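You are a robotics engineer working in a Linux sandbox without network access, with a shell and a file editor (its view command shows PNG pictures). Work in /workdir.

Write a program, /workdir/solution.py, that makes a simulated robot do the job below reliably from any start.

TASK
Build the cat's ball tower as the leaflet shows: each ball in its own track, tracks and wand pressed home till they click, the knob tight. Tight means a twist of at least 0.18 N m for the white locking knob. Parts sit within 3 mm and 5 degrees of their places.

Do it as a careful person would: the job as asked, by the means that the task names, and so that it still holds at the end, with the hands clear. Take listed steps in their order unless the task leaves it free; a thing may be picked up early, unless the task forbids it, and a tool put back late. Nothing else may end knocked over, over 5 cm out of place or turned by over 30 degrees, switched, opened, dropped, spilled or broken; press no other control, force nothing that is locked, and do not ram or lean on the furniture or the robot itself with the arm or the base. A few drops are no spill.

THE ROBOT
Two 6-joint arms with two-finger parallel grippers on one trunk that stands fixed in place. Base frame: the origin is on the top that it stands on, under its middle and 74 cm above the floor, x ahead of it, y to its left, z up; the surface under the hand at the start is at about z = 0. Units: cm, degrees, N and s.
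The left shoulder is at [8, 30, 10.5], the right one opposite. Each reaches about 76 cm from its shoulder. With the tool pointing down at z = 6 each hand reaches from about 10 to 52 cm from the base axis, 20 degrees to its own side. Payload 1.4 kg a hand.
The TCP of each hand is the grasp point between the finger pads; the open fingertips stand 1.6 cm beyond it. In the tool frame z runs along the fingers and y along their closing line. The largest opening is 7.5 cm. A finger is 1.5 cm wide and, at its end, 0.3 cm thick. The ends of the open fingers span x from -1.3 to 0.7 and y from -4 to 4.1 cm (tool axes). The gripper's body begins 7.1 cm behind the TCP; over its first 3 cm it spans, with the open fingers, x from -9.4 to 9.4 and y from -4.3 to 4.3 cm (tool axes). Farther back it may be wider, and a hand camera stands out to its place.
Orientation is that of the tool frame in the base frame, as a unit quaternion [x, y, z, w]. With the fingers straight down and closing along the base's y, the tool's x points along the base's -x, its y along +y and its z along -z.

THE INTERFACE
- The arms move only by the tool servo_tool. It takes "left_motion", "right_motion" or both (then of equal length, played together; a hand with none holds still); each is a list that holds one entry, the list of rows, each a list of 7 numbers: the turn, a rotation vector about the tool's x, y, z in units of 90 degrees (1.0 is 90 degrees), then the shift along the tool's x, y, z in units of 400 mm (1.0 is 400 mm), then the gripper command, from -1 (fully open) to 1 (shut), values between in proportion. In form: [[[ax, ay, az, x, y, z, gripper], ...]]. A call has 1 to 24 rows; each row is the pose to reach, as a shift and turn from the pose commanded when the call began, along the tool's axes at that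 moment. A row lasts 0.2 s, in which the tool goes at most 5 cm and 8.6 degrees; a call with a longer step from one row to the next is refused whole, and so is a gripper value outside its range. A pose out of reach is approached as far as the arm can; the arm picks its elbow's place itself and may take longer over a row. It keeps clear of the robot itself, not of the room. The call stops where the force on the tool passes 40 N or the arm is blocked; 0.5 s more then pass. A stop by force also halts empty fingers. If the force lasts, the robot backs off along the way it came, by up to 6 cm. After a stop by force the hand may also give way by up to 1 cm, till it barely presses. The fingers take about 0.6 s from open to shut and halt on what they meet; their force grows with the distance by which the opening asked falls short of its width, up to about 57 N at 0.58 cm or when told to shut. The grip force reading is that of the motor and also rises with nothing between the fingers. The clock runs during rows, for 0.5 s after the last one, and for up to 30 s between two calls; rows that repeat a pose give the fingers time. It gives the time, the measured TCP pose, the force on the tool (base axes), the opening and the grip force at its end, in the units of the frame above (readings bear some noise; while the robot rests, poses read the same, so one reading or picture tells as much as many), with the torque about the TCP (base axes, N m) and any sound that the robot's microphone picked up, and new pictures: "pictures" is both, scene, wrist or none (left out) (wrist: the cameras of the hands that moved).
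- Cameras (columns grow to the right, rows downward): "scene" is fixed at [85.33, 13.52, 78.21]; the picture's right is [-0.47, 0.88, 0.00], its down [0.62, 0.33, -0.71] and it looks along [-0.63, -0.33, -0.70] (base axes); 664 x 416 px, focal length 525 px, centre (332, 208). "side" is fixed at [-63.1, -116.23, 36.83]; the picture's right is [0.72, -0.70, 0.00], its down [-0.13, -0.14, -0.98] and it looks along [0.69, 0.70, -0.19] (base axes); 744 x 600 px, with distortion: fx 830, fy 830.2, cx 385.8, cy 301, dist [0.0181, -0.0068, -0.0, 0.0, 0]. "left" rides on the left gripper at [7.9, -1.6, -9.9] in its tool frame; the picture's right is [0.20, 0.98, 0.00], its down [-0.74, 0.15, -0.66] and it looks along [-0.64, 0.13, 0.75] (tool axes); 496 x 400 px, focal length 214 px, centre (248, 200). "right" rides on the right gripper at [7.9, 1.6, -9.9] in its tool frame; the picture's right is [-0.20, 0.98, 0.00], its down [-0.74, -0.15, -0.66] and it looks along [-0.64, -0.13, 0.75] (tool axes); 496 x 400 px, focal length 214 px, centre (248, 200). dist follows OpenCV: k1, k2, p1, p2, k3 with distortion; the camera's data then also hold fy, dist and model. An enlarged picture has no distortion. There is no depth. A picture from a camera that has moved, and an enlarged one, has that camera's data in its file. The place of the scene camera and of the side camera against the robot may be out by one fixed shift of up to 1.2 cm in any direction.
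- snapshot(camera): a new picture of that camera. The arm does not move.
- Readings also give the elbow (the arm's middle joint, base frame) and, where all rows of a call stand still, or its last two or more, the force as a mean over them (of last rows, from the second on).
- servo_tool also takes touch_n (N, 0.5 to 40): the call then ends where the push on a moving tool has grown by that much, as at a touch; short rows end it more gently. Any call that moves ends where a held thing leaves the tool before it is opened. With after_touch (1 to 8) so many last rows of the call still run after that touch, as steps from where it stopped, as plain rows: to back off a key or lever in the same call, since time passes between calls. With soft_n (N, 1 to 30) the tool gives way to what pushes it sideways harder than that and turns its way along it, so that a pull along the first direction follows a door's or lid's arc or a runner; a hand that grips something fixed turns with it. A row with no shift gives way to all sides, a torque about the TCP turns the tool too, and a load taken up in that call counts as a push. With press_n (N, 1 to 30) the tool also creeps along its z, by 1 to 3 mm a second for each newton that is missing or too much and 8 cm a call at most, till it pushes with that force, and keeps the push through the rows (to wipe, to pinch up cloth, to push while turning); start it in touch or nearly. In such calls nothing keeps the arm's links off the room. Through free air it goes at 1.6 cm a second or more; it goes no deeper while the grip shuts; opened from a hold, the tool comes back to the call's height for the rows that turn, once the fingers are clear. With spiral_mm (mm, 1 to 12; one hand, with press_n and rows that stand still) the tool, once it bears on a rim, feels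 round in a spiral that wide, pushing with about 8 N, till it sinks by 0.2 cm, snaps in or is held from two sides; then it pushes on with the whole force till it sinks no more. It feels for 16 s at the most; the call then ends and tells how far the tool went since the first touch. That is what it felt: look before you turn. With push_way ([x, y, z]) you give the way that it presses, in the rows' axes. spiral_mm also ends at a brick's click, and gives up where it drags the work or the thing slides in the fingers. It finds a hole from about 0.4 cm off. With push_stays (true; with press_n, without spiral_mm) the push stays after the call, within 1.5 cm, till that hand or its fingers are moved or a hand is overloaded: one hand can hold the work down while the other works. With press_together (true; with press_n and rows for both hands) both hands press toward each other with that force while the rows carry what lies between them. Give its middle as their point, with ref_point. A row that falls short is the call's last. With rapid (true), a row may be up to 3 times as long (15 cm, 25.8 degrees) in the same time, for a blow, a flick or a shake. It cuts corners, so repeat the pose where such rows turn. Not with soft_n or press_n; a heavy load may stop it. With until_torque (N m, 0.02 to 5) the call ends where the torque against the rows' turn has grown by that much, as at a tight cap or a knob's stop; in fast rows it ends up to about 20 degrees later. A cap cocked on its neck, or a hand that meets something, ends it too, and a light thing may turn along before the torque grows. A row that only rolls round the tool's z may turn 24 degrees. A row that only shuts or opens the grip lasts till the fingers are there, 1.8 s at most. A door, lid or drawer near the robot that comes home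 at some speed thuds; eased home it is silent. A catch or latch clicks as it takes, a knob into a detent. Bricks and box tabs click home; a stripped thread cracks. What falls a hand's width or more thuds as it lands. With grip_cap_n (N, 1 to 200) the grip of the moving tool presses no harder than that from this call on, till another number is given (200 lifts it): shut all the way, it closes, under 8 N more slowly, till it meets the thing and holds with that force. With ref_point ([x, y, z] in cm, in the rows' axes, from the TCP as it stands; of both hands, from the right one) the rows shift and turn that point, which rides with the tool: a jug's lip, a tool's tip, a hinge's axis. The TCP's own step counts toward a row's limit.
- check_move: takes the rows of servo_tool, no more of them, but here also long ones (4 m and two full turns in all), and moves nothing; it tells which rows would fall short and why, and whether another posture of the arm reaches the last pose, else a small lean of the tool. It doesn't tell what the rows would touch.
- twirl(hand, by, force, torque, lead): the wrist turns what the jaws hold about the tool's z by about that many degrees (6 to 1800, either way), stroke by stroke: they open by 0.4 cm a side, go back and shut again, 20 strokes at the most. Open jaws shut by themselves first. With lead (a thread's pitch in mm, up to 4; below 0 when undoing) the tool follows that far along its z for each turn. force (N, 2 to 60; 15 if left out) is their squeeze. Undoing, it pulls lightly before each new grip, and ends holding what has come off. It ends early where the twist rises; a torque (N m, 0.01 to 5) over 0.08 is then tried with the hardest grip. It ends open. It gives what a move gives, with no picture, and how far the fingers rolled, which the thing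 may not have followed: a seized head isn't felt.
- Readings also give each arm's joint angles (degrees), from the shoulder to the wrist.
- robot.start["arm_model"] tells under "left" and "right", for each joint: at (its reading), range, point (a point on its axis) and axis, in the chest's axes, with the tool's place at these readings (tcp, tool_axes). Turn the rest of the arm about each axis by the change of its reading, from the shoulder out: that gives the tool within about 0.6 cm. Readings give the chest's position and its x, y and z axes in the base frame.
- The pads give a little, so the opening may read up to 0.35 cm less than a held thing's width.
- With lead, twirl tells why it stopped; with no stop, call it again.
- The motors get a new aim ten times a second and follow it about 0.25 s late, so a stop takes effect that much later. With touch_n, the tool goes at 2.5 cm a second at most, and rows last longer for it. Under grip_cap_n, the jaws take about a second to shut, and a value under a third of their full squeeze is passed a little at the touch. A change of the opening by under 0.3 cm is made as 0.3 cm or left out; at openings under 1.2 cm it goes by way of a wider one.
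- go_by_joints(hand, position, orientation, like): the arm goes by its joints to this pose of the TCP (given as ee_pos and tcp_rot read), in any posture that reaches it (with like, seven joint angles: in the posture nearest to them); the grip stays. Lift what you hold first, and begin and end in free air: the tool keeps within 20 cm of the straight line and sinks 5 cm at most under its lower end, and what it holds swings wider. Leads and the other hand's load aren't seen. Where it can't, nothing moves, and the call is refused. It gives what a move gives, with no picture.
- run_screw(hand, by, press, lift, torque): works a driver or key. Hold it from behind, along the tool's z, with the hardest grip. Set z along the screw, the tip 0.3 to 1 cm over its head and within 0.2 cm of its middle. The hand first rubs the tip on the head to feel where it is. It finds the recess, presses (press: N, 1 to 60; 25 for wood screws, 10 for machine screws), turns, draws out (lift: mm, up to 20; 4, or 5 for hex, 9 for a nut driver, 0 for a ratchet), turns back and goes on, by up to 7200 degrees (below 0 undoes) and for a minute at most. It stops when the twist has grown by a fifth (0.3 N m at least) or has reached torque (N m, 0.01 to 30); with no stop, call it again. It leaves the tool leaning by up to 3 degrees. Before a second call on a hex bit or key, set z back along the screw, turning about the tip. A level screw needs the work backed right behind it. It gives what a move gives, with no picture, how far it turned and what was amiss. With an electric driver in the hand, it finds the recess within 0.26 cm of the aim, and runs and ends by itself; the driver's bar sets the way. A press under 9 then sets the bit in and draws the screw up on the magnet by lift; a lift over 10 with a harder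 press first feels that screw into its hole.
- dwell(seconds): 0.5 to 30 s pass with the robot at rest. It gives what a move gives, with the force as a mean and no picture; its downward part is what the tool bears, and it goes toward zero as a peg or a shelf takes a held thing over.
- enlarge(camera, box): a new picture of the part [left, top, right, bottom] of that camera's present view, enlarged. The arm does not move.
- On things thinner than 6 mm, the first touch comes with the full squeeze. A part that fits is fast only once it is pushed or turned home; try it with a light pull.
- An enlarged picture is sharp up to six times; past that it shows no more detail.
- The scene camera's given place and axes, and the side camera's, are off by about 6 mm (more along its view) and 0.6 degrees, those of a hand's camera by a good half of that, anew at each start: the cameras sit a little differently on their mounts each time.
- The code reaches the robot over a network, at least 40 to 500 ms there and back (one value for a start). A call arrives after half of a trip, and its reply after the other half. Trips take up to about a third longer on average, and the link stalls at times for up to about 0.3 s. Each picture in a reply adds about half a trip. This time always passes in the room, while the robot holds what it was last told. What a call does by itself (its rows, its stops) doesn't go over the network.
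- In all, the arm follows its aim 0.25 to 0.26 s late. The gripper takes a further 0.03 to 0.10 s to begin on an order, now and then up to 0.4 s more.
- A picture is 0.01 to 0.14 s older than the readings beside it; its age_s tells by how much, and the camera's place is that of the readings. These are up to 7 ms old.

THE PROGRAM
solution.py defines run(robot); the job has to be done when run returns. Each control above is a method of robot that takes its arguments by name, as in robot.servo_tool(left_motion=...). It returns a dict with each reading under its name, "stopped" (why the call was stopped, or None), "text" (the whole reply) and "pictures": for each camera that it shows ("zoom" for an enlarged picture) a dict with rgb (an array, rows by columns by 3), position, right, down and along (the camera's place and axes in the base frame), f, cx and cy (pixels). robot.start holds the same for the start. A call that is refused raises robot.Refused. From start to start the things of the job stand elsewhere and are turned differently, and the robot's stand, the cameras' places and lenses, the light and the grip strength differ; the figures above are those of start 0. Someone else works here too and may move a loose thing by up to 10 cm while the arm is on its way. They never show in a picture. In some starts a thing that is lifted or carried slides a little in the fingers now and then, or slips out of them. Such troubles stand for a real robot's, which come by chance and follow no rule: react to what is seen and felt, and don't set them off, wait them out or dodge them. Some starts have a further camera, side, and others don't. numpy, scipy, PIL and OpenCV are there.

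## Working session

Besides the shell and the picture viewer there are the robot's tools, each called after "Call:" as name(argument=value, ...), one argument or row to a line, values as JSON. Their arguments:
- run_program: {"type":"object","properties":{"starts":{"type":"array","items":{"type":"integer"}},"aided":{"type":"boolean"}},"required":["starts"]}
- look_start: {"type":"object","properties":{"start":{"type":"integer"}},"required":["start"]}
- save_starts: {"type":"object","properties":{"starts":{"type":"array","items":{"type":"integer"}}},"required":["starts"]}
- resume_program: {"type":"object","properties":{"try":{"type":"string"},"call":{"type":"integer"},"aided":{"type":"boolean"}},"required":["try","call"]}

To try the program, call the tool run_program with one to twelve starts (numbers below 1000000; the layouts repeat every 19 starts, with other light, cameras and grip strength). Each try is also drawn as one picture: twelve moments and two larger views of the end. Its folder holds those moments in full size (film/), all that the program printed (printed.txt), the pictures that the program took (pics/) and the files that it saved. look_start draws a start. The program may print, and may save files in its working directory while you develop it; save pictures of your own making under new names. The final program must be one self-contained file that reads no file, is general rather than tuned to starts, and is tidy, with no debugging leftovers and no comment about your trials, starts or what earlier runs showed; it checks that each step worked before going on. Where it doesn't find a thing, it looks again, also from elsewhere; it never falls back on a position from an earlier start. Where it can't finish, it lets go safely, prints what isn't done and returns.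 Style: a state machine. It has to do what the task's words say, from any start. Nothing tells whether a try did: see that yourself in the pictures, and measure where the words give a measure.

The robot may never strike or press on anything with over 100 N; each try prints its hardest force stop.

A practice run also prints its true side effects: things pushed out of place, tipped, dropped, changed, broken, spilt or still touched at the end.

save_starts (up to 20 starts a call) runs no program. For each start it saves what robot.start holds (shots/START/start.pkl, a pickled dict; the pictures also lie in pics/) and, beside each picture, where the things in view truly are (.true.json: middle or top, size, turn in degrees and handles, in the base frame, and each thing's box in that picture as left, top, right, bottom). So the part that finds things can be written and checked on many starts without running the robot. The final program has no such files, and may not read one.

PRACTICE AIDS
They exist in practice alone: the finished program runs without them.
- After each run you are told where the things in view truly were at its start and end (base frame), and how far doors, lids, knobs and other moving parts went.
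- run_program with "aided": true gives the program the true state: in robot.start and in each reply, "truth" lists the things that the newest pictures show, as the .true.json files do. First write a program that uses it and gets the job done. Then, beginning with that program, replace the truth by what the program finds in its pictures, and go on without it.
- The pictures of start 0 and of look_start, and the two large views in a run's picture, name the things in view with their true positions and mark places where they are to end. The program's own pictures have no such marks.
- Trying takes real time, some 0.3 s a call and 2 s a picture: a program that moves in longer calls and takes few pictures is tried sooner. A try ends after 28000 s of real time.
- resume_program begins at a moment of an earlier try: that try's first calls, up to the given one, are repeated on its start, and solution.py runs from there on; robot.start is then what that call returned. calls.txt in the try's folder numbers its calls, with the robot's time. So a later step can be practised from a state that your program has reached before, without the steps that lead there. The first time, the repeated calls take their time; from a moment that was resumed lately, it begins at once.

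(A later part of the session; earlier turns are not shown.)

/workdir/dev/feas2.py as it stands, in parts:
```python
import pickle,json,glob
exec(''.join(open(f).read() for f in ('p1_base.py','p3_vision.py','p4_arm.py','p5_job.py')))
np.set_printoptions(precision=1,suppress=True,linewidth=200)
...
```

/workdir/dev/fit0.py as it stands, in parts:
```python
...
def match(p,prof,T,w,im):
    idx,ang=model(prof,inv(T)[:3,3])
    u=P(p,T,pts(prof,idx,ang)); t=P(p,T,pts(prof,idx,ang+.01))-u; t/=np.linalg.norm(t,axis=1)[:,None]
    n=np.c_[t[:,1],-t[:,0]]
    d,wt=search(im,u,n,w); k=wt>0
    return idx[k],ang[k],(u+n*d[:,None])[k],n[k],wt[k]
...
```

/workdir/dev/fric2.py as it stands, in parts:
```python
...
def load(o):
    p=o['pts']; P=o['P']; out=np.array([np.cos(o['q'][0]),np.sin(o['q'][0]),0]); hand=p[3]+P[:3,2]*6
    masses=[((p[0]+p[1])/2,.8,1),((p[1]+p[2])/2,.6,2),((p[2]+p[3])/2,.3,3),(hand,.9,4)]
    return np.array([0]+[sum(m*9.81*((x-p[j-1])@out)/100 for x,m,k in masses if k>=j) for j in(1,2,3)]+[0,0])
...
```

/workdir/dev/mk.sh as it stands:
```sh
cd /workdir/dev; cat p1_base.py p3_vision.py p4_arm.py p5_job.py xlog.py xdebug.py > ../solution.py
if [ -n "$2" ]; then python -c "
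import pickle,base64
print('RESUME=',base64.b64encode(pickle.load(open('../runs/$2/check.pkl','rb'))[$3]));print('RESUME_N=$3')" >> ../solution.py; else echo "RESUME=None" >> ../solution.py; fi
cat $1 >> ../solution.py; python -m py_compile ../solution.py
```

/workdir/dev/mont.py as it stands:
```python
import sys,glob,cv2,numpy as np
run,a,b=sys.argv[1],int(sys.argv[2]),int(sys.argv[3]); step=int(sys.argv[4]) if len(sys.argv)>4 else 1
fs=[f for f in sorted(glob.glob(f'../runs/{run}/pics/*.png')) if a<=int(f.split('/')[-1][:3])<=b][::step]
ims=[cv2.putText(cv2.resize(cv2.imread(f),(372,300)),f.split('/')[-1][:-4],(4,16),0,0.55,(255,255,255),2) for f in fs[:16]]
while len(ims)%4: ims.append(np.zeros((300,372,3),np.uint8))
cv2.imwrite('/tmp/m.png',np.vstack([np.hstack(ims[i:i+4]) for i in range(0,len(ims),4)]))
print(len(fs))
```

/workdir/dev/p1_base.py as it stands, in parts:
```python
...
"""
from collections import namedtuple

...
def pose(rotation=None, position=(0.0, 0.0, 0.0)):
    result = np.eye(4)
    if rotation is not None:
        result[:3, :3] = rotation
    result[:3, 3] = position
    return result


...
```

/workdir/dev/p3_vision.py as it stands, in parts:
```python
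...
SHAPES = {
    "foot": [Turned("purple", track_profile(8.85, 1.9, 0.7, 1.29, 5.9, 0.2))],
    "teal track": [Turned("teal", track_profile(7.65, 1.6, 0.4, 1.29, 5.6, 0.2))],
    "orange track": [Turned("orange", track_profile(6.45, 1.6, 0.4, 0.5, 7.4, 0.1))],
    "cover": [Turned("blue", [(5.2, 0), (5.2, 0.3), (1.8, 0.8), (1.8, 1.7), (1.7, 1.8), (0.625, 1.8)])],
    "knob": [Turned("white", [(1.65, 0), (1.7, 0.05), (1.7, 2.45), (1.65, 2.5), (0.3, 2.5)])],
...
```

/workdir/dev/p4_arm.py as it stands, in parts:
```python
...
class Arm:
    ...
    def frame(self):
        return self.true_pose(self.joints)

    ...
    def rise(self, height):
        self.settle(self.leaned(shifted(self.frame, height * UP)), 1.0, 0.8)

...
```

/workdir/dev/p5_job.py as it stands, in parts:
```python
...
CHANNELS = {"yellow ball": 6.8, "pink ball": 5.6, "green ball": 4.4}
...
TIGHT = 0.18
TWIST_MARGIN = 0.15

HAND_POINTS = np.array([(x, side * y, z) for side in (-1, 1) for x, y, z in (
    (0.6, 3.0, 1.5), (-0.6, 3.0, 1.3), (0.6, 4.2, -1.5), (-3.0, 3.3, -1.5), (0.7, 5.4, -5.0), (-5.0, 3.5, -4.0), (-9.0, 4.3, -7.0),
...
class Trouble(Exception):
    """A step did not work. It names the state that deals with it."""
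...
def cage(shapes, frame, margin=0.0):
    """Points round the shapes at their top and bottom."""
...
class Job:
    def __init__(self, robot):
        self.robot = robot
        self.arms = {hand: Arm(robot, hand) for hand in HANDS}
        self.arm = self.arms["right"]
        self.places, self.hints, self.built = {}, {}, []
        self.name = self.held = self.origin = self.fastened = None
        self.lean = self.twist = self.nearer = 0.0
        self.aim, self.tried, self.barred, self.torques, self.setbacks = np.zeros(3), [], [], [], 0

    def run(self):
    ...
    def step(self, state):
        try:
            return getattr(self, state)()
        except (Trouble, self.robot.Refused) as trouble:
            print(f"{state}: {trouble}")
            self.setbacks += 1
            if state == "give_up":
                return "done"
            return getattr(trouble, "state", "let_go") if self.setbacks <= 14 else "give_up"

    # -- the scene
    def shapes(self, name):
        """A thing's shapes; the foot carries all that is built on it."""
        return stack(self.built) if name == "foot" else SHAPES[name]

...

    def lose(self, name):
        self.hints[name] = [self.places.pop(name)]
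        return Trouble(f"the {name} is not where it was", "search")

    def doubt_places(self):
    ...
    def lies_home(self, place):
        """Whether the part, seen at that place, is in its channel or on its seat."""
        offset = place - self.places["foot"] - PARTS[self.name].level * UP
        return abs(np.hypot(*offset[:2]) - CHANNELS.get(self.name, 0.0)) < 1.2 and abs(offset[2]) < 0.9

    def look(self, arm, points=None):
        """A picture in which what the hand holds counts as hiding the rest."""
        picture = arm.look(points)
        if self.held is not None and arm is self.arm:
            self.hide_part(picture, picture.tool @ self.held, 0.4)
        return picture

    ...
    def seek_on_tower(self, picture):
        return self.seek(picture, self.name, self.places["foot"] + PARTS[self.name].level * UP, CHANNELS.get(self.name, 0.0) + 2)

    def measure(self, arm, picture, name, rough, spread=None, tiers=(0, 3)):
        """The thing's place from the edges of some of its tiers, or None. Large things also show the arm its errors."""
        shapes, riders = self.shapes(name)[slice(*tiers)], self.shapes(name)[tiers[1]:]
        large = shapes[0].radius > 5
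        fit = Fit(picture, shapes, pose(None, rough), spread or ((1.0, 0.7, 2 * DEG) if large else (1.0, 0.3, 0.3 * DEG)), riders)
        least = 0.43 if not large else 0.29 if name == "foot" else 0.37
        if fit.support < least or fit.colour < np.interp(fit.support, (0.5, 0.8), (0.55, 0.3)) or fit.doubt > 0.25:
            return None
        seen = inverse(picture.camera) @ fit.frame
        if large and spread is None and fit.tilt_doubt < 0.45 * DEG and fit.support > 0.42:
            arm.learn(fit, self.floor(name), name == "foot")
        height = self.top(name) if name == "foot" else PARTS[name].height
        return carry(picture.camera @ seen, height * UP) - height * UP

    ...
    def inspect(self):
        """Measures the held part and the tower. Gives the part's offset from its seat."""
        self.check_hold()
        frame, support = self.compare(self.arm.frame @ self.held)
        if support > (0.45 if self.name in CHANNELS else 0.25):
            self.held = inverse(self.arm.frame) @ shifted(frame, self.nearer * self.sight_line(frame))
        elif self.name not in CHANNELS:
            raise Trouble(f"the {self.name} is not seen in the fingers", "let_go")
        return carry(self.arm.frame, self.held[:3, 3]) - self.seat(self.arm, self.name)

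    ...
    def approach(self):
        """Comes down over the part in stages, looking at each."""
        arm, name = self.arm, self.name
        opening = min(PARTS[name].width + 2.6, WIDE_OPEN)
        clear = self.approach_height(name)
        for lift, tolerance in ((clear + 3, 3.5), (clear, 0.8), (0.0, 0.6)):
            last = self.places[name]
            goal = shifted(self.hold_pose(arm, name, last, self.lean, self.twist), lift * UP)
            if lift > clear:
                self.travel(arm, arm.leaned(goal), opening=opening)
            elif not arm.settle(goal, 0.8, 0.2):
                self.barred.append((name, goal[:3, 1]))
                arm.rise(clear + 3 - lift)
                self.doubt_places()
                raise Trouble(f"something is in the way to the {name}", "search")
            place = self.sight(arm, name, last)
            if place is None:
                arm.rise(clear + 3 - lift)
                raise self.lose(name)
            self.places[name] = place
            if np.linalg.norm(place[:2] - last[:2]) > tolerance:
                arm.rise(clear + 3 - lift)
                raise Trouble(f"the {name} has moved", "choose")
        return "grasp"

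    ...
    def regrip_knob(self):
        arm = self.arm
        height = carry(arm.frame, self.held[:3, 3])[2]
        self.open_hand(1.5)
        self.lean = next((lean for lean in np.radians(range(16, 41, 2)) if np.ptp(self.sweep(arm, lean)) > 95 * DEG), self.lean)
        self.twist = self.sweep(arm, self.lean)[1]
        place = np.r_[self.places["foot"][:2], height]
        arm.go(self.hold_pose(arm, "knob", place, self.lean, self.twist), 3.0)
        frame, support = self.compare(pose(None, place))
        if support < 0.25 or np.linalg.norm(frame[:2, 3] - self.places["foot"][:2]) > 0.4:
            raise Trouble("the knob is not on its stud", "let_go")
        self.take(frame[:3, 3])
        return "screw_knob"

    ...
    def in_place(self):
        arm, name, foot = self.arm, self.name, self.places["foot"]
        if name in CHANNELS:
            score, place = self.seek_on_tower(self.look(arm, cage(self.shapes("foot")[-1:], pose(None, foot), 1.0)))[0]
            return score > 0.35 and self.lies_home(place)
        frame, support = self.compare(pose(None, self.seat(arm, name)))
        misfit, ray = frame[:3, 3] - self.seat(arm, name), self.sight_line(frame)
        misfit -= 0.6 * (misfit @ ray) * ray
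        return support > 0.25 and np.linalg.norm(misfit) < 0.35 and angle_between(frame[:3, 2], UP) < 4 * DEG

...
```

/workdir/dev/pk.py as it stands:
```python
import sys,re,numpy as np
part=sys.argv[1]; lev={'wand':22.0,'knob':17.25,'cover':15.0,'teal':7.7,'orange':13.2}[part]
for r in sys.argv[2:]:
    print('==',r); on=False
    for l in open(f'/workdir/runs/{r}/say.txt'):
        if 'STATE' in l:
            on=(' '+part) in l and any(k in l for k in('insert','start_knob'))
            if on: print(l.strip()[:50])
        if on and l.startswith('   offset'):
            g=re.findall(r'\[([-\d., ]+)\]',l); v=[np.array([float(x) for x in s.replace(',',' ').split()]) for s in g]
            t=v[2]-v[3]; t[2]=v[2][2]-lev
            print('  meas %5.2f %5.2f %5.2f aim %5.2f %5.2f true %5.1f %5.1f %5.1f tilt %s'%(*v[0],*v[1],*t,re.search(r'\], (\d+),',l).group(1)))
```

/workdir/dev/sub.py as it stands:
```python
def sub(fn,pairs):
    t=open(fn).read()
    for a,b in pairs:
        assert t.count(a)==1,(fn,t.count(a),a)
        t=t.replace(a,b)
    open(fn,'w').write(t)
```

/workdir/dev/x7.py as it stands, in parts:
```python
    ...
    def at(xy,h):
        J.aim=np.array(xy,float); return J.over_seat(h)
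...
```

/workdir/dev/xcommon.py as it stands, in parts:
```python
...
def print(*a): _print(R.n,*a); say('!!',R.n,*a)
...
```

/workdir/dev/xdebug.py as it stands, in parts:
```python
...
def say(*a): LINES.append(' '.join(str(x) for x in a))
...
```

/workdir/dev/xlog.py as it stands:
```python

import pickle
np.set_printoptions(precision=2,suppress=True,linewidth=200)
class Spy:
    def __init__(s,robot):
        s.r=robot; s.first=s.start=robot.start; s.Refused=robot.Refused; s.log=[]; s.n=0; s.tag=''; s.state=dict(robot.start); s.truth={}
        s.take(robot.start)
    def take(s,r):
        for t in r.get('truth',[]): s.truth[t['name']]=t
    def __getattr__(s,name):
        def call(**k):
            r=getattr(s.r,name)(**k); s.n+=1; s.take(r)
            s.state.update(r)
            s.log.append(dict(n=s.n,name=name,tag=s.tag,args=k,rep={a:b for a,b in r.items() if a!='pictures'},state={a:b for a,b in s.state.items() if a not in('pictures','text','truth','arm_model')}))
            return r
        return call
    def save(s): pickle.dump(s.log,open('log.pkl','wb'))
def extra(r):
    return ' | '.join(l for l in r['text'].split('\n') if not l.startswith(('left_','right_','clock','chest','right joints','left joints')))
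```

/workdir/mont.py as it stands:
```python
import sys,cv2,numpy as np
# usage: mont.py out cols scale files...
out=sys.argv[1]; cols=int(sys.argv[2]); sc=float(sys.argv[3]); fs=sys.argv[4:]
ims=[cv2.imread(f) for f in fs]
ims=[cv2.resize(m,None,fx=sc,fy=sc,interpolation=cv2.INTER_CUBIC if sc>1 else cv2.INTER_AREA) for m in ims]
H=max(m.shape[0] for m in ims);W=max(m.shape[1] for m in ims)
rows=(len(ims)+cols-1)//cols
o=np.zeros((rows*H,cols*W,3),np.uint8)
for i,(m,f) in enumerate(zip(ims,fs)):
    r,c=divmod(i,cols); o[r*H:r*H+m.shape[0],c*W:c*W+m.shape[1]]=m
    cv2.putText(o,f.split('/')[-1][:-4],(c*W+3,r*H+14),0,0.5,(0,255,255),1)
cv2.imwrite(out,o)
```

```bash
cd /workdir/dev; grep -n -A14 'STATE carry_over cover' ../runs/032_start1201/say.txt | cut -c1-170 | head -32; python sup.py 029 028 024 032 | grep tower | cut -c1-220; python pk.py wand 032_start3403
```

```text
175:183 STATE carry_over cover left 22 0 t 375.6
176-  fit89 186 blue1 sup 0.66 col 0.90 seen 1.72 sd 0.01 0.13 [29.64 -5.68 18.79] axis [ 0.3  -0.66] chg [-0.04  0.04 -0.05]
177-  fit90 186 purple3 sup 0.58 col 0.47 seen 4.49 sd 0.02 0.13 [29.72 -6.08 -0.06] axis [0.16 0.05] chg [-0.31 -0.24 -0.07]
178-!! 186 carry_over: the foot is not where it was
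179-186 STATE search cover left 22 0 t 383.0
180-  fit91 192 purple3 sup 0.65 col 0.87 seen 13.07 sd 0.01 0.05 [29.76 -5.19  0.18] axis [-0.09 -0.4 ] chg [-0.6  -0.14  0.18]
181:192 STATE carry_over cover left 22 0 t 402.1
182-  fit92 197 blue1 sup 0.66 col 0.84 seen 1.72 sd 0.01 0.13 [28.96 -5.54 18.5 ] axis [ 0.86 -1.21] chg [-0.04  0.02 -0.05]
183-  fit93 197 purple3 sup 0.55 col 0.48 seen 5.22 sd 0.02 0.10 [29.79 -6.09  0.06] axis [-0.02  0.09] chg [ 0.22 -0.73  0.03]
184-!! 197 carry_over: the foot is not where it was
185-197 STATE search cover left 22 0 t 421.2
186-  fit94 203 purple3 sup 0.65 col 0.86 seen 12.97 sd 0.01 0.05 [29.56 -5.36  0.02] axis [ 0.01 -0.1 ] chg [-0.09 -0.31  0.02]
187:203 STATE carry_over cover left 22 0 t 440.1
188-  fit95 208 blue1 sup 0.65 col 0.89 seen 1.71 sd 0.01 0.13 [29.06 -5.6  18.9 ] axis [ 0.39 -0.55] chg [-0.05  0.04 -0.09]
189-  fit96 208 purple3 sup 0.56 col 0.49 seen 5.02 sd 0.02 0.11 [29.77 -6.06  0.05] axis [-0.01 -0.02] chg [ 0.21 -0.67  0.04]
190-!! 208 carry_over: the foot is not where it was
191-208 STATE search cover left 22 0 t 459.4
192-  fit97 214 purple3 sup 0.65 col 0.86 seen 12.95 sd 0.01 0.05 [29.5  -5.33  0.01] axis [ 0.1  -0.07] chg [-0.15 -0.28  0.01]
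193:214 STATE carry_over cover left 22 0 t 478.8
194-  fit98 219 blue1 sup 0.66 col 0.91 seen 1.70 sd 0.01 0.13 [28.96 -5.76 18.76] axis [ 0.44 -0.97] chg [-0.02 -0.01 -0.06]
195-  fit99 219 purple3 sup 0.54 col 0.48 seen 5.06 sd 0.02 0.11 [29.78 -6.11  0.05] axis [0.04 0.02] chg [ 0.26 -0.76  0.05]
196-!! 219 carry_over: the foot is not where it was
197-219 STATE search cover left 22 0 t 498.0
198-  fit100 225 purple3 sup 0.64 col 0.86 seen 12.81 sd 0.01 0.05 [29.53 -5.41 -0.01] axis [-0.03  0.03] chg [-0.12 -0.36 -0.01]
199:225 STATE carry_over cover left 22 0 t 517.5
200-  fit101 230 blue1 sup 0.66 col 0.90 seen 1.70 sd 0.01 0.13 [28.94 -5.7  18.69] axis [ 0.51 -0.85] chg [-0.02  0.03 -0.09]
201-  fit102 230 purple3 sup 0.55 col 0.48 seen 5.11 sd 0.02 0.11 [29.8  -6.06  0.05] axis [ 0.03 -0.01] chg [ 0.28 -0.65  0.05]
202-!! 230 carry_over: the foot is not where it was
203-230 STATE search cover left 22 0 t 536.8
204-  fit103 236 purple3 sup 0.65 col 0.86 seen 13.07 sd 0.01 0.05 [29.55 -5.37 -0.02] axis [-0.06 -0.01] chg [-0.1  -0.32 -0.02]
205:236 STATE carry_over cover left 22 0 t 556.0
206-  fit104 241 blue1 sup 0.65 col 0.88 seen 1.71 sd 0.01 0.13 [28.99 -5.74 18.98] axis [ 0.29 -0.74] chg [-0.   -0.02 -0.08]
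('blue', 'tower', np.True_) 460 med 0.84 0.44/0.93(start120:89) 0.45/0.93(start120:88) 0.51/0.86(start117:112) 0.52/0.86(start109:104)
('green', 'tower', np.True_) 94 med 0.81 0.54/0.61(start34:91) 0.56/0.53(start110:81) 0.56/0.54(start110:91) 0.58/0.56(start115:80)
('orange', 'tower', np.True_) 183 med 0.57 0.22/0.98(start117:75) 0.24/0.95(start117:92) 0.24/0.97(start117:76) 0.24/0.98(start117:73)
('pink', 'tower', np.True_) 97 med 0.86 0.48/0.82(start34:65) 0.50/0.79(start108:70) 0.51/0.84(start110:57) 0.57/0.75(start32:64)
('purple', 'tower', np.False_) 1 med 0.17 0.17/0.45(start39:66)
('purple', 'tower', np.True_) 1496 med 0.54 0.30/0.72(start103:113) 0.32/0.70(start103:110) 0.32/0.71(start103:101) 0.33/0.72(start103:107)
('red', 'tower', np.True_) 254 med 0.76 0.65/0.80(start110:156) 0.65/0.80(start120:176) 0.65/0.81(start109:198) 0.65/0.82(start113:172)
('teal', 'tower', np.True_) 186 med 0.67 0.57/1.00(start117:44) 0.57/1.00(start117:50) 0.57/1.00(start117:52) 0.58/0.99(start110:50)
('white', 'tower', np.True_) 888 med 0.75 0.18/0.63(start32:195) 0.28/0.85(start108:212) 0.51/0.40(start32:169) 0.53/0.98(start108:189)
('yellow', 'tower', np.True_) 106 med 0.85 0.58/0.89(start116:42) 0.69/0.95(start116:38) 0.72/0.95(start108:38) 0.72/0.97(start103:41)
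== 032_start3403
614 STATE insert wand right 36 0 t 1109.3
  meas -0.06 -0.02  0.84 aim  0.00  0.00 true  -0.3  -0.3   0.9 tilt 2
  meas -0.28 -0.19  0.97 aim  0.00  0.00 true  -0.4  -0.3   0.9 tilt 1
  meas -0.00  0.06  0.14 aim  0.00  0.00 true  -0.1   0.1   0.1 tilt 1
```

```bash
cd /workdir/dev; cat > col.py <<'EOF'
import glob,re,collections,numpy as np,pickle,sys
d=collections.defaultdict(list)
key={'purple':'foot','teal':'teal track','orange':'orange track','blue':'cover','white':'knob','red':'wand','yellow':'yellow','pink':'pink','green':'green'}
for run in sys.argv[1:]:
  for f in glob.glob(f'/workdir/runs/{run}_*/say.txt'):
    try: L=pickle.load(open(f.replace('say.txt','log.pkl'),'rb'))
    except: continue
    truth={}; at={}
    for e in L:
        for t in e['rep'].get('truth',[]):
            if 'tray' not in t['name'] and 'shirt' not in t['name']: truth[t['name']]=t['centre']
        at[e['n']]=dict(truth)
    st=None
    for l in open(f):
        m=re.match(r'\d+ STATE (\w+)',l)
        if m: st=m.group(1)
        m=re.match(r'  fit(\d+) (\d+) ([a-z]+)(\d) sup ([\d.]+) col ([\d.]+) seen ([\d.]+) sd ([\d.]+) [\d.]+ \[(.*?)\]',l)
        if m:
            c=m.group(3); p=np.array(m.group(9).split(),float)
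            t=[v for k,v in at.get(int(m.group(2)),{}).items() if key[c] in k and (c=='purple' or 'foot' not in k)]
            if not t: continue
            dist=min(np.hypot(*(p[:2]-np.array(x)[:2])) for x in t)
            grp='find' if st in('survey','search') else 'appr' if st=='approach' else 'tower'
            s,k,sd=float(m.group(5)),float(m.group(6)),float(m.group(8))
            least=0.29 if c=='purple' else 0.37 if c in('teal','orange','blue') else 0.43
            if sd<=0.25: d[(c,grp,bool(dist<3.0))].append((s,k,k-np.interp(s,(0.5,0.8),(0.55,0.3)),s-least,f.split('/')[-2].replace('_start','/')+':'+m.group(1)))
for k in sorted(d):
    if k[2]:
        v=sorted(d[k],key=lambda x:x[2])[:3]; w=sorted(d[k],key=lambda x:x[3])[:2]
        print('T',k[0],k[1],len(d[k]),'col:',' '.join('%.2f/%.2f(%s)'%(x[0],x[1],x[4]) for x in v),'sup:',' '.join('%.2f/%.2f(%s)'%(x[0],x[1],x[4]) for x in w))
for k in sorted(d):
    if not k[2]:
        v=sorted(d[k],key=lambda x:-min(x[2],x[3]))[:4]
        print('F',k[0],k[1],len(d[k]),' '.join('%.2f/%.2f(%s)'%(x[0],x[1],x[4]) for x in v))
EOF
python col.py 022 024 028 029
```

```text
T blue appr 115 col: 0.74/0.81(024/42:94) 0.77/0.81(024/42:93) 0.72/0.88(022/27:85) sup: 0.69/0.98(028/117:105) 0.70/0.99(028/110:93)
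T blue find 134 col: 0.69/0.72(028/108:12) 0.72/0.71(024/56:7) 0.67/0.77(028/111:5) sup: 0.56/1.00(022/27:9) 0.61/0.95(028/110:157)
T blue tower 515 col: 0.96/0.27(028/108:228) 0.92/0.31(028/108:222) 0.98/0.34(028/108:219) sup: 0.44/0.93(029/120:89) 0.45/0.93(029/120:88)
T green appr 105 col: 0.83/0.82(024/42:85) 0.64/0.98(024/56:81) 0.69/0.95(022/27:74) sup: 0.64/0.98(024/56:81) 0.69/0.95(022/27:74)
T green find 97 col: 0.66/0.96(029/103:25) 0.64/0.98(028/117:28) 0.67/0.97(028/103:26) sup: 0.64/0.98(028/117:28) 0.66/0.96(029/103:25)
T green tower 106 col: 0.56/0.53(029/110:81) 0.88/0.34(024/39:85) 0.56/0.54(028/110:91) sup: 0.54/0.61(024/34:91) 0.56/0.54(028/110:91)
T orange appr 114 col: 0.49/0.76(029/108:72) 0.50/0.81(029/108:74) 0.51/0.83(029/108:73) sup: 0.49/0.76(029/108:72) 0.50/1.00(028/113:65)
T orange find 150 col: 0.54/0.77(029/110:18) 0.55/0.78(029/108:19) 0.57/0.77(028/108:19) sup: 0.49/0.97(028/110:55) 0.51/0.96(028/108:21)
T orange tower 207 col: 0.25/0.95(028/117:84) 0.24/0.95(028/117:92) 0.29/0.96(028/117:74) sup: 0.22/0.98(028/117:75) 0.24/0.98(028/117:73)
T pink appr 111 col: 0.76/0.81(024/56:59) 0.86/0.79(024/32:57) 0.75/0.84(028/108:66) sup: 0.60/0.98(028/103:81) 0.66/0.97(029/103:55)
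T pink find 80 col: 0.97/0.66(028/116:25) 0.80/0.72(024/32:25) 0.78/0.75(028/108:24) sup: 0.78/0.75(028/108:24) 0.80/0.72(024/32:25)
T pink tower 107 col: 0.50/0.79(029/108:70) 0.57/0.75(024/32:64) 0.48/0.82(024/34:65) sup: 0.48/0.82(024/34:65) 0.50/0.79(029/108:70)
T purple find 173 col: 0.53/0.81(028/108:113) 0.52/0.91(028/108:54) 0.53/0.94(028/113:100) sup: 0.46/0.99(028/113:12) 0.47/0.98(024/56:13)
T purple tower 1689 col: 0.48/0.59(028/116:63) 0.48/0.60(028/116:59) 0.49/0.60(028/116:65) sup: 0.30/0.72(028/103:113) 0.32/0.71(028/103:101)
T red appr 109 col: 0.42/0.80(028/115:142) 0.43/0.80(028/115:143) 0.44/0.82(028/110:162) sup: 0.42/0.80(028/115:142) 0.43/0.80(028/115:143)
T red find 165 col: 0.49/0.00(022/27:27) 0.16/0.01(024/32:212) 0.17/0.02(024/32:224) sup: 0.11/0.26(024/32:227) 0.12/0.03(024/32:300)
T red tower 302 col: 0.72/0.70(024/56:169) 0.70/0.73(024/56:166) 0.72/0.72(024/56:163) sup: 0.65/0.82(028/113:172) 0.65/0.83(028/109:162)
T teal appr 108 col: 0.58/0.98(028/116:47) 0.58/1.00(028/110:40) 0.58/1.00(029/110:40) sup: 0.58/1.00(028/110:40) 0.58/0.98(028/116:47)
T teal find 144 col: 0.60/0.83(024/33:2) 0.66/0.83(024/33:3) 0.60/0.90(024/38:2) sup: 0.48/1.00(029/110:5) 0.48/0.99(029/110:6)
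T teal tower 205 col: 0.68/0.83(024/30:41) 0.68/0.83(024/30:43) 0.67/0.84(024/39:41) sup: 0.57/1.00(028/117:44) 0.57/1.00(028/117:50)
T white appr 106 col: 0.68/0.11(024/33:112) 0.67/0.19(024/56:107) 0.71/0.23(022/26:101) sup: 0.53/1.00(029/121:116) 0.58/0.55(024/42:107)
T white find 49 col: 0.57/0.57(024/32:201) 0.70/0.53(024/33:33) 0.59/0.71(022/26:28) sup: 0.54/1.00(028/103:29) 0.56/0.74(024/56:32)
T white tower 1044 col: 0.68/0.20(022/27:107) 0.65/0.25(024/56:122) 0.69/0.24(022/27:105) sup: 0.18/0.63(024/32:195) 0.28/0.85(028/108:212)
T yellow appr 108 col: 0.66/0.96(028/108:33) 0.72/0.92(029/108:32) 0.74/0.92(028/108:32) sup: 0.66/0.96(028/108:33) 0.71/0.96(028/103:32)
T yellow find 82 col: 0.80/0.80(024/32:22) 0.77/0.85(028/108:22) 0.69/0.93(028/116:44) sup: 0.69/0.93(028/116:44) 0.77/0.85(028/108:22)
T yellow tower 118 col: 0.92/0.67(024/39:36) 0.88/0.68(024/39:34) 0.58/0.89(028/116:42) sup: 0.58/0.89(028/116:42) 0.69/0.95(028/116:38)
F blue find 1 0.42/0.40(024/35:22)
F green find 1 0.80/0.95(024/36:26)
F orange find 30 0.63/0.96(024/36:18) 0.61/0.96(024/36:17) 0.35/0.70(024/41:5) 0.35/0.59(024/41:6)
F pink find 2 0.94/1.00(024/36:24) 0.94/0.99(028/112:24)
F purple find 5 0.60/0.97(022/24:1) 0.49/0.90(028/103:17) 0.30/0.93(022/21:16) 0.28/0.60(024/38:0)
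F purple tower 1 0.17/0.45(024/39:66)
F red appr 11 0.15/0.00(024/32:216) 0.16/0.00(024/32:229) 0.16/0.00(024/32:246) 0.16/0.00(024/32:264)
F red find 137 0.80/0.92(028/112:29) 0.78/0.95(022/25:25) 0.75/0.96(024/36:29) 0.71/0.84(028/110:26)
F teal find 1 0.10/0.47(024/35:15)
F white find 30 0.37/0.96(028/111:38) 0.36/1.00(028/111:39) 0.34/0.99(028/111:37) 0.27/0.43(024/35:34)
F yellow find 5 0.74/0.84(024/33:12) 0.38/0.63(024/36:7) 0.40/0.47(029/110:21) 0.42/0.45(028/110:21)
```

```bash
cd /workdir/dev; python col.py 028 029 032 | grep -E 'white|red appr|blue tower' | cut -c1-200; grep -B6 -A3 '!! 279' ../runs/032_start3403/say.txt | cut -c1-150; for r in ../runs/02[489]_*; do echo -n "$(basename $r | sed 's/_start/:/')=$(python pk.py wand $(basename $r) | grep -c meas) "; done; echo; python - <<'EOF'
import glob
out=[]
for r in sorted(glob.glob('/workdir/runs/03[01]_*')):
    L=[l.split() for l in open(r+'/calls.txt') if l[0].isdigit()]
    out.append(r.split('start')[-1]+':'+str(len(L)))
print(' '.join(out))
EOF
```

```text
T blue tower 294 col: 0.96/0.27(028/108:228) 0.92/0.31(028/108:222) 0.98/0.34(028/108:219) sup: 0.44/0.93(029/120:89) 0.45/0.93(029/120:88)
T red appr 58 col: 0.42/0.80(028/115:142) 0.43/0.80(028/115:143) 0.44/0.82(028/110:162) sup: 0.42/0.80(028/115:142) 0.43/0.80(028/115:143)
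T white appr 55 col: 0.53/1.00(029/121:116) 0.61/1.00(028/110:108) 0.66/1.00(028/108:120) sup: 0.53/1.00(029/121:116) 0.61/1.00(028/110:108)
T white find 33 col: 0.54/1.00(028/103:29) 0.57/1.00(028/108:116) 0.57/1.00(029/108:30) sup: 0.54/1.00(028/103:29) 0.57/1.00(028/108:116)
T white tower 551 col: 0.28/0.85(028/108:212) 0.53/0.98(029/108:189) 0.53/1.00(029/108:180) sup: 0.28/0.85(028/108:212) 0.53/1.00(029/108:180)
F white appr 1 0.16/1.00(032/3403:136)
F white find 25 0.37/0.96(028/111:38) 0.36/1.00(028/111:39) 0.34/0.99(028/111:37) 0.24/0.70(028/109:88)
273 STATE verify cover left 14 0 t 534.3
  fit134 274 blue1 sup 0.74 col 0.94 seen 2.22 sd 0.01 0.15 [27.91  8.04 14.  ] axis [-0.11  0.  ] chg [ 0.09  0.1  -0.1 ]
  fit135 274 purple3 sup 0.61 col 0.75 seen 5.67 sd 0.01 0.06 [27.86  8.02 -0.04] axis [ 0.14 -0.08] chg [ 0.05  0.09 -0.04]
274 STATE choose cover left 14 0 t 534.3
276 STATE approach knob right 24 0 t 543.5
  fit136 278 white1 sup 0.16 col 1.00 seen 1.11 sd 0.11 0.29 [ 32.84 -33.92   0.66] axis [ 0.05 -0.01] chg [2.68 0.11 0.13]
!! 279 approach: the knob is not where it was
279 STATE search knob right 24 0 t 549.9
  fit137 282 white1 sup 0.70 col 1.00 seen 1.16 sd 0.05 0.25 [ 36.2  -34.65   0.47] axis [-0.04  0.22] chg [-0.14  0.06  0.07]
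282 STATE choose knob right 24 0 t 553.1
024:30=2 024:31=2 024:32=7 024:33=2 024:34=2 024:35=2 024:36=4 024:38=2 024:39=3 024:41=3 024:42=3 024:56=3 028:102=5 028:103=0 028:108=1 028:109=19 028:110=2 028:111=2 028:112=4 028:113=3 028:114=1 028:115=4 028:116=3 028:117=3 029:103=1 029:108=5 029:110=2 029:120=2 029:121=3 029:122=9 
130:522 131:511 132:506 133:526 134:522 135:645 136:498 137:540 138:601 139:526 140:513 141:572 1201:365 142:522 143:560 144:554 145:513 146:622 147:513 148:543 2302:544 3403:643 4504:532 5605:497
```

```bash
cd /workdir/dev; python pk.py wand 028_start109 029_start122 | cut -c1-90; python mont.py 031_start146 590 700 3; python - <<'EOF'
import cv2,glob,numpy as np
# close crops round the wand's tip
fs=[f for f in sorted(glob.glob('/workdir/runs/031_start146/pics/*zoom.png'))][-30:]
ims=[]
for f in fs:
    im=cv2.imread(f); h=cv2.cvtColor(im.astype(np.float32),cv2.COLOR_BGR2HSV)
    red=(((h[...,0]<12)|(h[...,0]>350))&(h[...,1]>0.5)).astype(np.uint8)
    n,l,st,c=cv2.connectedComponentsWithStats(red)
    ok=[i for i in range(1,n) if 500<st[i,4] and 120<c[i,1]<270 and abs(c[i,0]-248)<90]
    if not ok: continue
    i=ok[0]; x,y=int(c[i,0]),st[i,1]
    cr=im[max(y-50,0):y+50,x-50:x+50]
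    ims.append(cv2.putText(cv2.resize(cr,(200,200),interpolation=cv2.INTER_CUBIC),f.split('/')[-1][:3],(4,16),0,0.55,(0,255,0),2))
while len(ims)%7: ims.append(np.zeros((200,200,3),np.uint8))
cv2.imwrite('/tmp/m.png',np.vstack([np.hstack(ims[i:i+7]) for i in range(0,len(ims),7)]))
EOF
```

```text
== 028_start109
523 STATE insert wand right 40 0 t 1100.7
  meas  0.38  0.01  0.76 aim  0.00  0.00 true  -0.1   0.0   0.9 tilt 0
  meas  0.02  0.10  0.92 aim -0.03  0.00 true  -0.2   0.1   0.9 tilt 2
  meas  0.02  0.07  0.99 aim  0.00 -0.03 true  -0.1   0.1   0.9 tilt 2
  meas -0.05  0.04  1.01 aim -0.03 -0.06 true  -0.1   0.0   0.9 tilt 2
  meas -0.14 -0.17  0.99 aim  0.00 -0.09 true  -0.1  -0.2   0.9 tilt 3
  meas  0.07 -0.10  1.02 aim  0.00 -0.09 true   0.0  -0.1   0.9 tilt 2
  meas  0.11 -0.05  0.99 aim -0.03 -0.06 true   0.0   0.0   0.9 tilt 2
  meas  0.03  0.02  1.04 aim -0.06 -0.06 true   0.0   0.0   0.9 tilt 3
  meas -0.22 -0.04  0.97 aim -0.06 -0.06 true  -0.2   0.0   0.9 tilt 4
  meas  0.18 -0.06  1.01 aim -0.06 -0.06 true   0.1  -0.1   0.9 tilt 3
  meas -0.52 -0.26  1.31 aim -0.06 -0.06 true   0.0  -0.2   0.9 tilt 4
  meas  0.61  0.05  0.14 aim -0.06 -0.06 true   0.3   0.1   0.3 tilt 3
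  meas  0.26  0.28  1.06 aim -0.06 -0.06 true   0.2   0.3   0.9 tilt 2
  meas -0.39 -0.12  1.20 aim -0.06 -0.06 true   0.0   0.0   0.9 tilt 3
  meas -0.00 -0.10  1.12 aim -0.03 -0.09 true   0.2   0.0   0.9 tilt 1
  meas  0.63  0.06  0.12 aim -0.03 -0.09 true   0.3   0.0   0.2 tilt 3
597 STATE insert wand right 40 0 t 1244.6
  meas -0.20  0.01  1.22 aim -0.03 -0.09 true   0.2   0.0   0.9 tilt 2
  meas  0.08 -0.07  1.02 aim -0.03 -0.09 true   0.2   0.0   0.8 tilt 2
  meas  0.03 -0.02  0.27 aim -0.06 -0.06 true   0.2   0.0   0.1 tilt 3
== 029_start122
495 STATE insert wand right 40 0 t 976.7
  meas  0.13  0.08  0.79 aim  0.00  0.00 true  -0.1  -0.3   0.9 tilt 1
  meas -0.03 -0.09  1.00 aim  0.00  0.03 true  -0.1  -0.2   0.9 tilt 1
  meas -0.07 -0.07  0.98 aim  0.00  0.06 true  -0.2  -0.3   0.9 tilt 2
  meas -0.21 -0.06  1.00 aim  0.00  0.06 true  -0.3  -0.2   0.9 tilt 1
  meas -0.16  0.07  0.97 aim  0.00  0.06 true  -0.2  -0.1   0.9 tilt 1
  meas -0.18  0.03  1.05 aim  0.03  0.06 true  -0.2  -0.1   0.9 tilt 1
  meas  0.10 -0.06  0.96 aim  0.03  0.06 true   0.1  -0.2   0.9 tilt 1
  meas  0.14 -0.07  1.04 aim  0.03  0.06 true   0.1  -0.1   0.9 tilt 1
  meas -0.01  0.04  0.19 aim  0.03  0.06 true   0.1   0.1   0.1 tilt 0
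6
```

View /tmp/m.png

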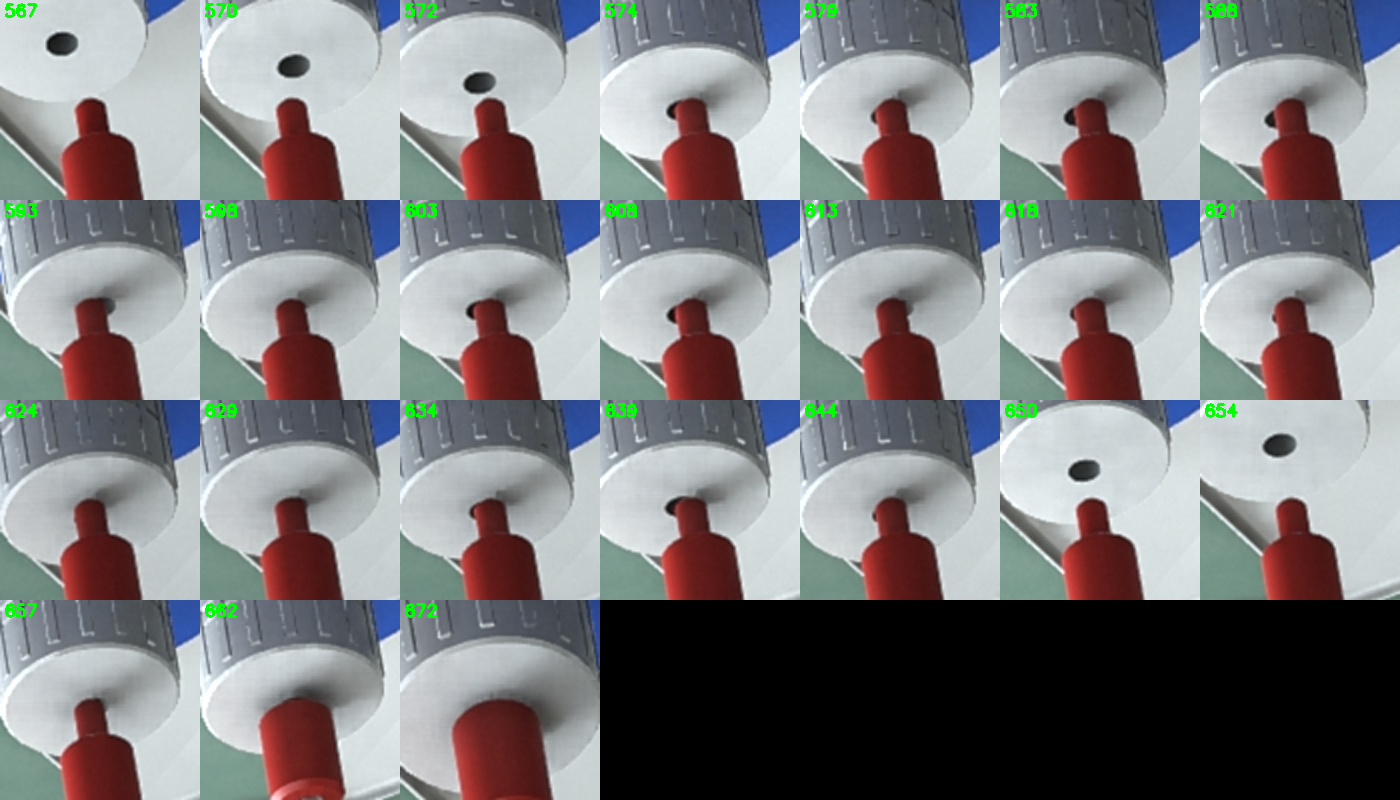

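```bash
cd /workdir/dev; cp p5_job.py old/p5_job_run031.py; python - <<'EOF'
from sub import sub
sub('p5_job.py',[
("""        self.aim, self.tried, self.barred, self.torques, self.setbacks = np.zeros(3), [], [], [], 0
""","""        self.aim, self.tried, self.barred, self.torques = np.zeros(3), [], [], []
        self.rigour, self.setbacks = dict.fromkeys(SHAPES, 1.0), Counter()
"""),
("""            self.setbacks += 1
            if state == "give_up":
                return "done"
            return getattr(trouble, "state", "let_go") if self.setbacks <= 14 else "give_up"
""","""            self.setbacks[self.name] += 1
            if state == "give_up":
                return "done"
            return getattr(trouble, "state", "let_go") if self.setbacks[self.name] <= MOST_SETBACKS else "give_up"
"""),
("TWIST_MARGIN = 0.15\n","TWIST_MARGIN = 0.15\nMOST_SETBACKS = 12\n"),
("""    def lose(self, name):
        self.hints[name] = [self.places.pop(name)]
        return Trouble(f"the {name} is not where it was", "search")
""","""    def miss(self, name, reason, state):
        \"\"\"A thing may just be hard to see in this light, so less is asked of its fits each time that it is missed.\"\"\"
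        self.rigour[name] = max(0.8 * self.rigour[name], 0.5)
        return Trouble(f"the {name} {reason}", state)

    def lose(self, name):
        self.hints[name] = [self.places.pop(name)]
        return self.miss(name, "is not where it was", "search")
"""),
("""        least = 0.43 if not large else 0.29 if name == "foot" else 0.37
        if fit.support < least or fit.colour < np.interp(fit.support, (0.5, 0.8), (0.55, 0.3)) or fit.doubt > 0.25:
            return None
""","""        support, colour = (0.43, 0.55) if not large else (0.29, 0.42) if name == "foot" else (0.37, 0.55)
        match = min(fit.support / support, fit.colour / np.interp(fit.support, (0.5, 0.8), (colour, 0.28)), 0.25 / fit.doubt)
        if match < (self.rigour[name] if name in self.places else 1.0):
            return None
"""),
("""        if support > (0.45 if self.name in CHANNELS else 0.25):
""","""        if support > (0.45 if self.name in CHANNELS else 0.25 * self.rigour[self.name]):
"""),
("""            raise Trouble(f"the {self.name} is not seen in the fingers", "let_go")
""","""            raise self.miss(self.name, "is not seen in the fingers", "let_go")
"""),
("""            if np.linalg.norm(place[:2] - last[:2]) > tolerance:
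                arm.rise(clear + 3 - lift)
                raise Trouble(f"the {name} has moved", "choose")
""","""            if np.linalg.norm(place[:2] - last[:2]) > tolerance / self.rigour[name]:
                arm.rise(clear + 3 - lift)
                raise self.miss(name, "has moved", "choose")
"""),
("""        if support < 0.25 or np.linalg.norm(frame[:2, 3] - self.places["foot"][:2]) > 0.4:
            raise Trouble("the knob is not on its stud", "let_go")
""","""        if support < 0.25 * self.rigour["knob"] or np.linalg.norm(frame[:2, 3] - self.places["foot"][:2]) > 0.4:
            raise self.miss("knob", "is not on its stud", "let_go")
"""),
("""            score, place = self.seek_on_tower(self.look(arm, cage(self.shapes("foot")[-1:], pose(None, foot), 1.0)))[0]
            return score > 0.35 and self.lies_home(place)
""","""            score, place = self.seek_on_tower(self.look(arm, cage(self.shapes("foot")[-1:], pose(None, foot), 1.0)))[0]
            return score > 0.35 and self.lies_home(place)
"""),
])
sub('p1_base.py',[("from collections import namedtuple","from collections import Counter, namedtuple")])
EOF
grep -n -A8 'STATE verify yellow' ../runs/032_start3403/say.txt | cut -c1-160; grep -B3 -A12 '!! 201' ../runs/032_start3403/say.txt | cut -c1-200; grep -B12 -A3 '!!' ../runs/028_start117/say.txt | cut -c1-150 | head -40
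```

```text
58:51 STATE verify yellow ball left 32 0 t 112.2
59-!! 52 verify: the yellow ball is not seen in its place
60-52 STATE search yellow ball left 32 0 t 112.2
61-  fit45 55 yellow1 sup 0.87 col 0.93 seen 0.60 sd 0.03 0.30 [23.37 12.91  0.6 ] axis [ 0. -0.] chg [ 0.04 -0.05 -0.11]
62-55 STATE choose yellow ball left 32 0 t 116.0
63-55 STATE choose yellow ball left 32 0 t 116.0
64-55 STATE approach teal track left 4 25 t 116.0
65-  fit46 57 teal1 sup 0.74 col 0.97 seen 8.75 sd 0.00 0.07 [24.97 32.35  0.42] axis [ 0.19 -1.16] chg [ 0.77 -0.15  0.01]
66-  fit47 59 teal1 sup 0.73 col 0.97 seen 8.33 sd 0.00 0.07 [24.89 32.17  0.38] axis [ 0.15 -0.22] chg [ 0.26 -0.55 -0.03]
198 STATE grasp cover left 14 0 t 377.4
200 STATE carry_over cover left 14 0 t 382.6
201    call {} [ 9.63 34.    0.59] [-0.22 -0.53] F [0.9 1.1 1.6] M [0.   0.   0.01] gap 0.0 heard: thud | stopped in row 8 (left hand): the held thing left the tool; the commanded pose is now the meas
!! 201 carry_over: the cover is not in the fingers
201 STATE let_go cover left 14 0 t 386.0
203 STATE choose cover left 14 0 t 390.0
203 STATE search cover left 14 0 t 390.0
  fit101 208 purple3 sup 0.60 col 0.86 seen 12.71 sd 0.01 0.05 [29.05  7.73  0.14] axis [-0.15 -0.18] chg [0.12 0.6  0.14]
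  fit102 213 blue1 sup 0.80 col 0.99 seen 2.33 sd 0.01 0.17 [37.83 42.39  0.38] axis [0.07 0.16] chg [ 0.05 -0.05 -0.02]
  fit103 217 white1 sup 0.74 col 1.00 seen 1.16 sd 0.03 0.24 [ 30.16 -34.02   0.54] axis [-0.09 -0.14] chg [-0.13  0.13  0.14]
  fit104 218 red3 sup 0.80 col 0.87 seen 1.25 sd 0.05 0.21 [ 39.85 -34.86   0.5 ] axis [0.36 0.43] chg [ 0.38 -0.19 -0.2 ]
218 STATE choose cover left 14 0 t 427.8
219 STATE approach cover left 14 0 t 433.5
  fit105 221 blue1 sup 0.83 col 0.92 seen 2.32 sd 0.01 0.14 [37.83 42.39  0.35] axis [-0.1   0.21] chg [ 0.26 -0.33 -0.04]
  fit106 223 blue1 sup 0.83 col 0.89 seen 2.26 sd 0.01 0.12 [37.8  42.4   0.38] axis [-0.06  0.04] chg [ 0.24 -0.32  0.02]
  fit107 225 blue1 sup 0.82 col 0.87 seen 2.08 sd 0.01 0.11 [37.77 42.42  0.38] axis [-0.06 -0.  ] chg [ 0.25 -0.29 -0.  ]
461    call {} [ 0.02 -0.06 -0.14] [0.5  0.56] F [-1.2 -4.6  2.9] M [ 0.15 -0.19  0.29] gap 3.23  [('knob', [23.9, -22.0, 17.2], 0, 40.0), ('foot', [2
462    call {} [ 0.01 -0.07 -0.14] [0.56 0.72] F [-1.4 -4.4  3.8] M [ 0.24 -0.27  0.34] gap 3.23  [('knob', [23.9, -21.9, 17.2], 0, 37.0), ('foot', [2
463    call {} [-0.   -0.06 -0.15] [0.58 0.59] F [-0.8 -5.1  4.9] M [ 0.16 -0.27  0.42] gap 3.23  [('knob', [23.9, -21.9, 17.2], 0, 34.0), ('foot', [2
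464    call {} [ 0.06 -0.08 -0.11] [0.46 0.67] F [-1.5 -1.5  0.5] M [ 0.14 -0.21 -0.05] gap 3.23  [('knob', [23.9, -21.9, 17.2], 0, 34.0), ('foot', [2
464 STATE regrip_knob knob right 24 50 t 867.1
  fit161 468 white1 sup 0.76 col 1.00 seen 1.16 sd 0.02 0.15 [ 24.43 -21.94  15.78] axis [0.4  0.66] chg [ 0.05  0.04 -0.01]
  fit162 468 purple3 sup 0.42 col 0.99 seen 3.82 sd 0.03 0.15 [ 24.38 -22.05   0.01] axis [0.1  0.25] chg [-0.   -0.06  0.01]
469 STATE screw_knob knob right 24 50 t 876.8
470    call {} [ 0.09  0.03 -0.25] [-0.46  0.19] F [ 1.8 -3.3 14.8] M [0.16 0.11 0.41] gap 3.26  [('knob', [23.9, -21.9, 17.2], 0, 34.0), ('foot', [23
471    call {} [ 0.1   0.04 -0.24] [-0.74  0.11] F [ 2.5 -3.6 16.3] M [0.05 0.15 0.5 ] gap 3.26  [('knob', [23.9, -21.9, 17.2], 0, 32.0), ('foot', [23
472    call {} [ 0.12  0.05 -0.28] [-0.86  0.23] F [ 3.  -3.7 16.5] M [0.06 0.   0.59] gap 3.26  [('knob', [23.9, -21.9, 17.2], 0, 30.0), ('foot', [23
473    call {} [ 0.12  0.17 -0.17] [-1.28 -0.19] F [-0.9 -0.9 -0.4] M [ 0.08 -0.21 -0.12] gap 3.26  [('knob', [23.9, -21.9, 17.2], 0, 30.0), ('foot', 
!! 473 The knob is tight: it stood 0.39 N m.
473 STATE release knob right 24 50 t 883.4
475 STATE verify knob right 24 50 t 886.9
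  fit163 477 white1 sup 0.69 col 1.00 seen 1.22 sd 0.02 0.17 [ 24.44 -21.82  15.77] axis [0.43 0.4 ] chg [ 0.03  0.15 -0.14]
--
515    call {} [-0.03 -0.    0.13] [-0.11  0.03] F [ 2.5 -0.3  5.9] M [ 0.06 -0.15  0.04] gap 2.21  [('wand', [23.8, -21.9, 22.1], 1, -7.0), ('foot', 
516    call {} [-0.09 -0.06 -0.  ] [0.22 0.21] F [ 2.4  1.  10. ] M [ 0.06 -0.03  0.06] gap 2.21  [('wand', [23.8, -21.9, 22.1], 1, -7.0), ('foot', [2
517    call {} [-0.12 -0.1  -0.1 ] [-0.27  0.05] F [ 1.7 -0.7 12.6] M [0.   0.01 0.05] gap 2.21  [('wand', [23.7, -21.9, 22.0], 1, -7.0), ('foot', [23
518    call {} [-0.26 -0.21 -0.26] [0.22 0.22] F [ 0.3  0.2 15.8] M [0.07 0.1  0.02] gap 2.21 heard: snap [('wand', [23.8, -21.9, 22.0], 1, -7.0), ('f
519    call {} [ 0.04 -0.   -0.02] [-0.56 -0.31] F [-0.7  0.5 -1.4] M [ 0.06 -0.03  0.03] gap 2.21  [('wand', [23.8, -21.9, 22.0], 1, -7.0), ('foot', 
519 STATE release wand right 44 0 t 962.9
521 STATE verify wand right 44 0 t 966.4
  fit192 522 red3 sup 0.69 col 0.86 seen 1.21 sd 0.02 0.42 [ 25.07 -21.86  17.35] axis [ 1.22 -0.2 ] chg [ 0.17  0.02 -0.12]
  fit193 522 blue1 sup 0.96 col 1.00 seen 0.30 sd 0.17 1.37 [ 24.91 -21.87  -0.03] axis [-0.02  0.08] chg [ 0.01  0.02 -0.1 ]
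  fit194 522 white1 sup 0.75 col 1.00 seen 0.73 sd 0.09 0.24 [ 24.91 -21.86   0.01] axis [ 0.08 -0.19] chg [ 0.01 -0.02  0.04]
522 STATE choose wand right 44 0 t 966.4
522 STATE finish None right 44 0 t 966.4
!! 524 The ball tower is built.
```

```bash
cd /workdir/dev; sh mk.sh xcommon.py
```

```text
(no output)
```

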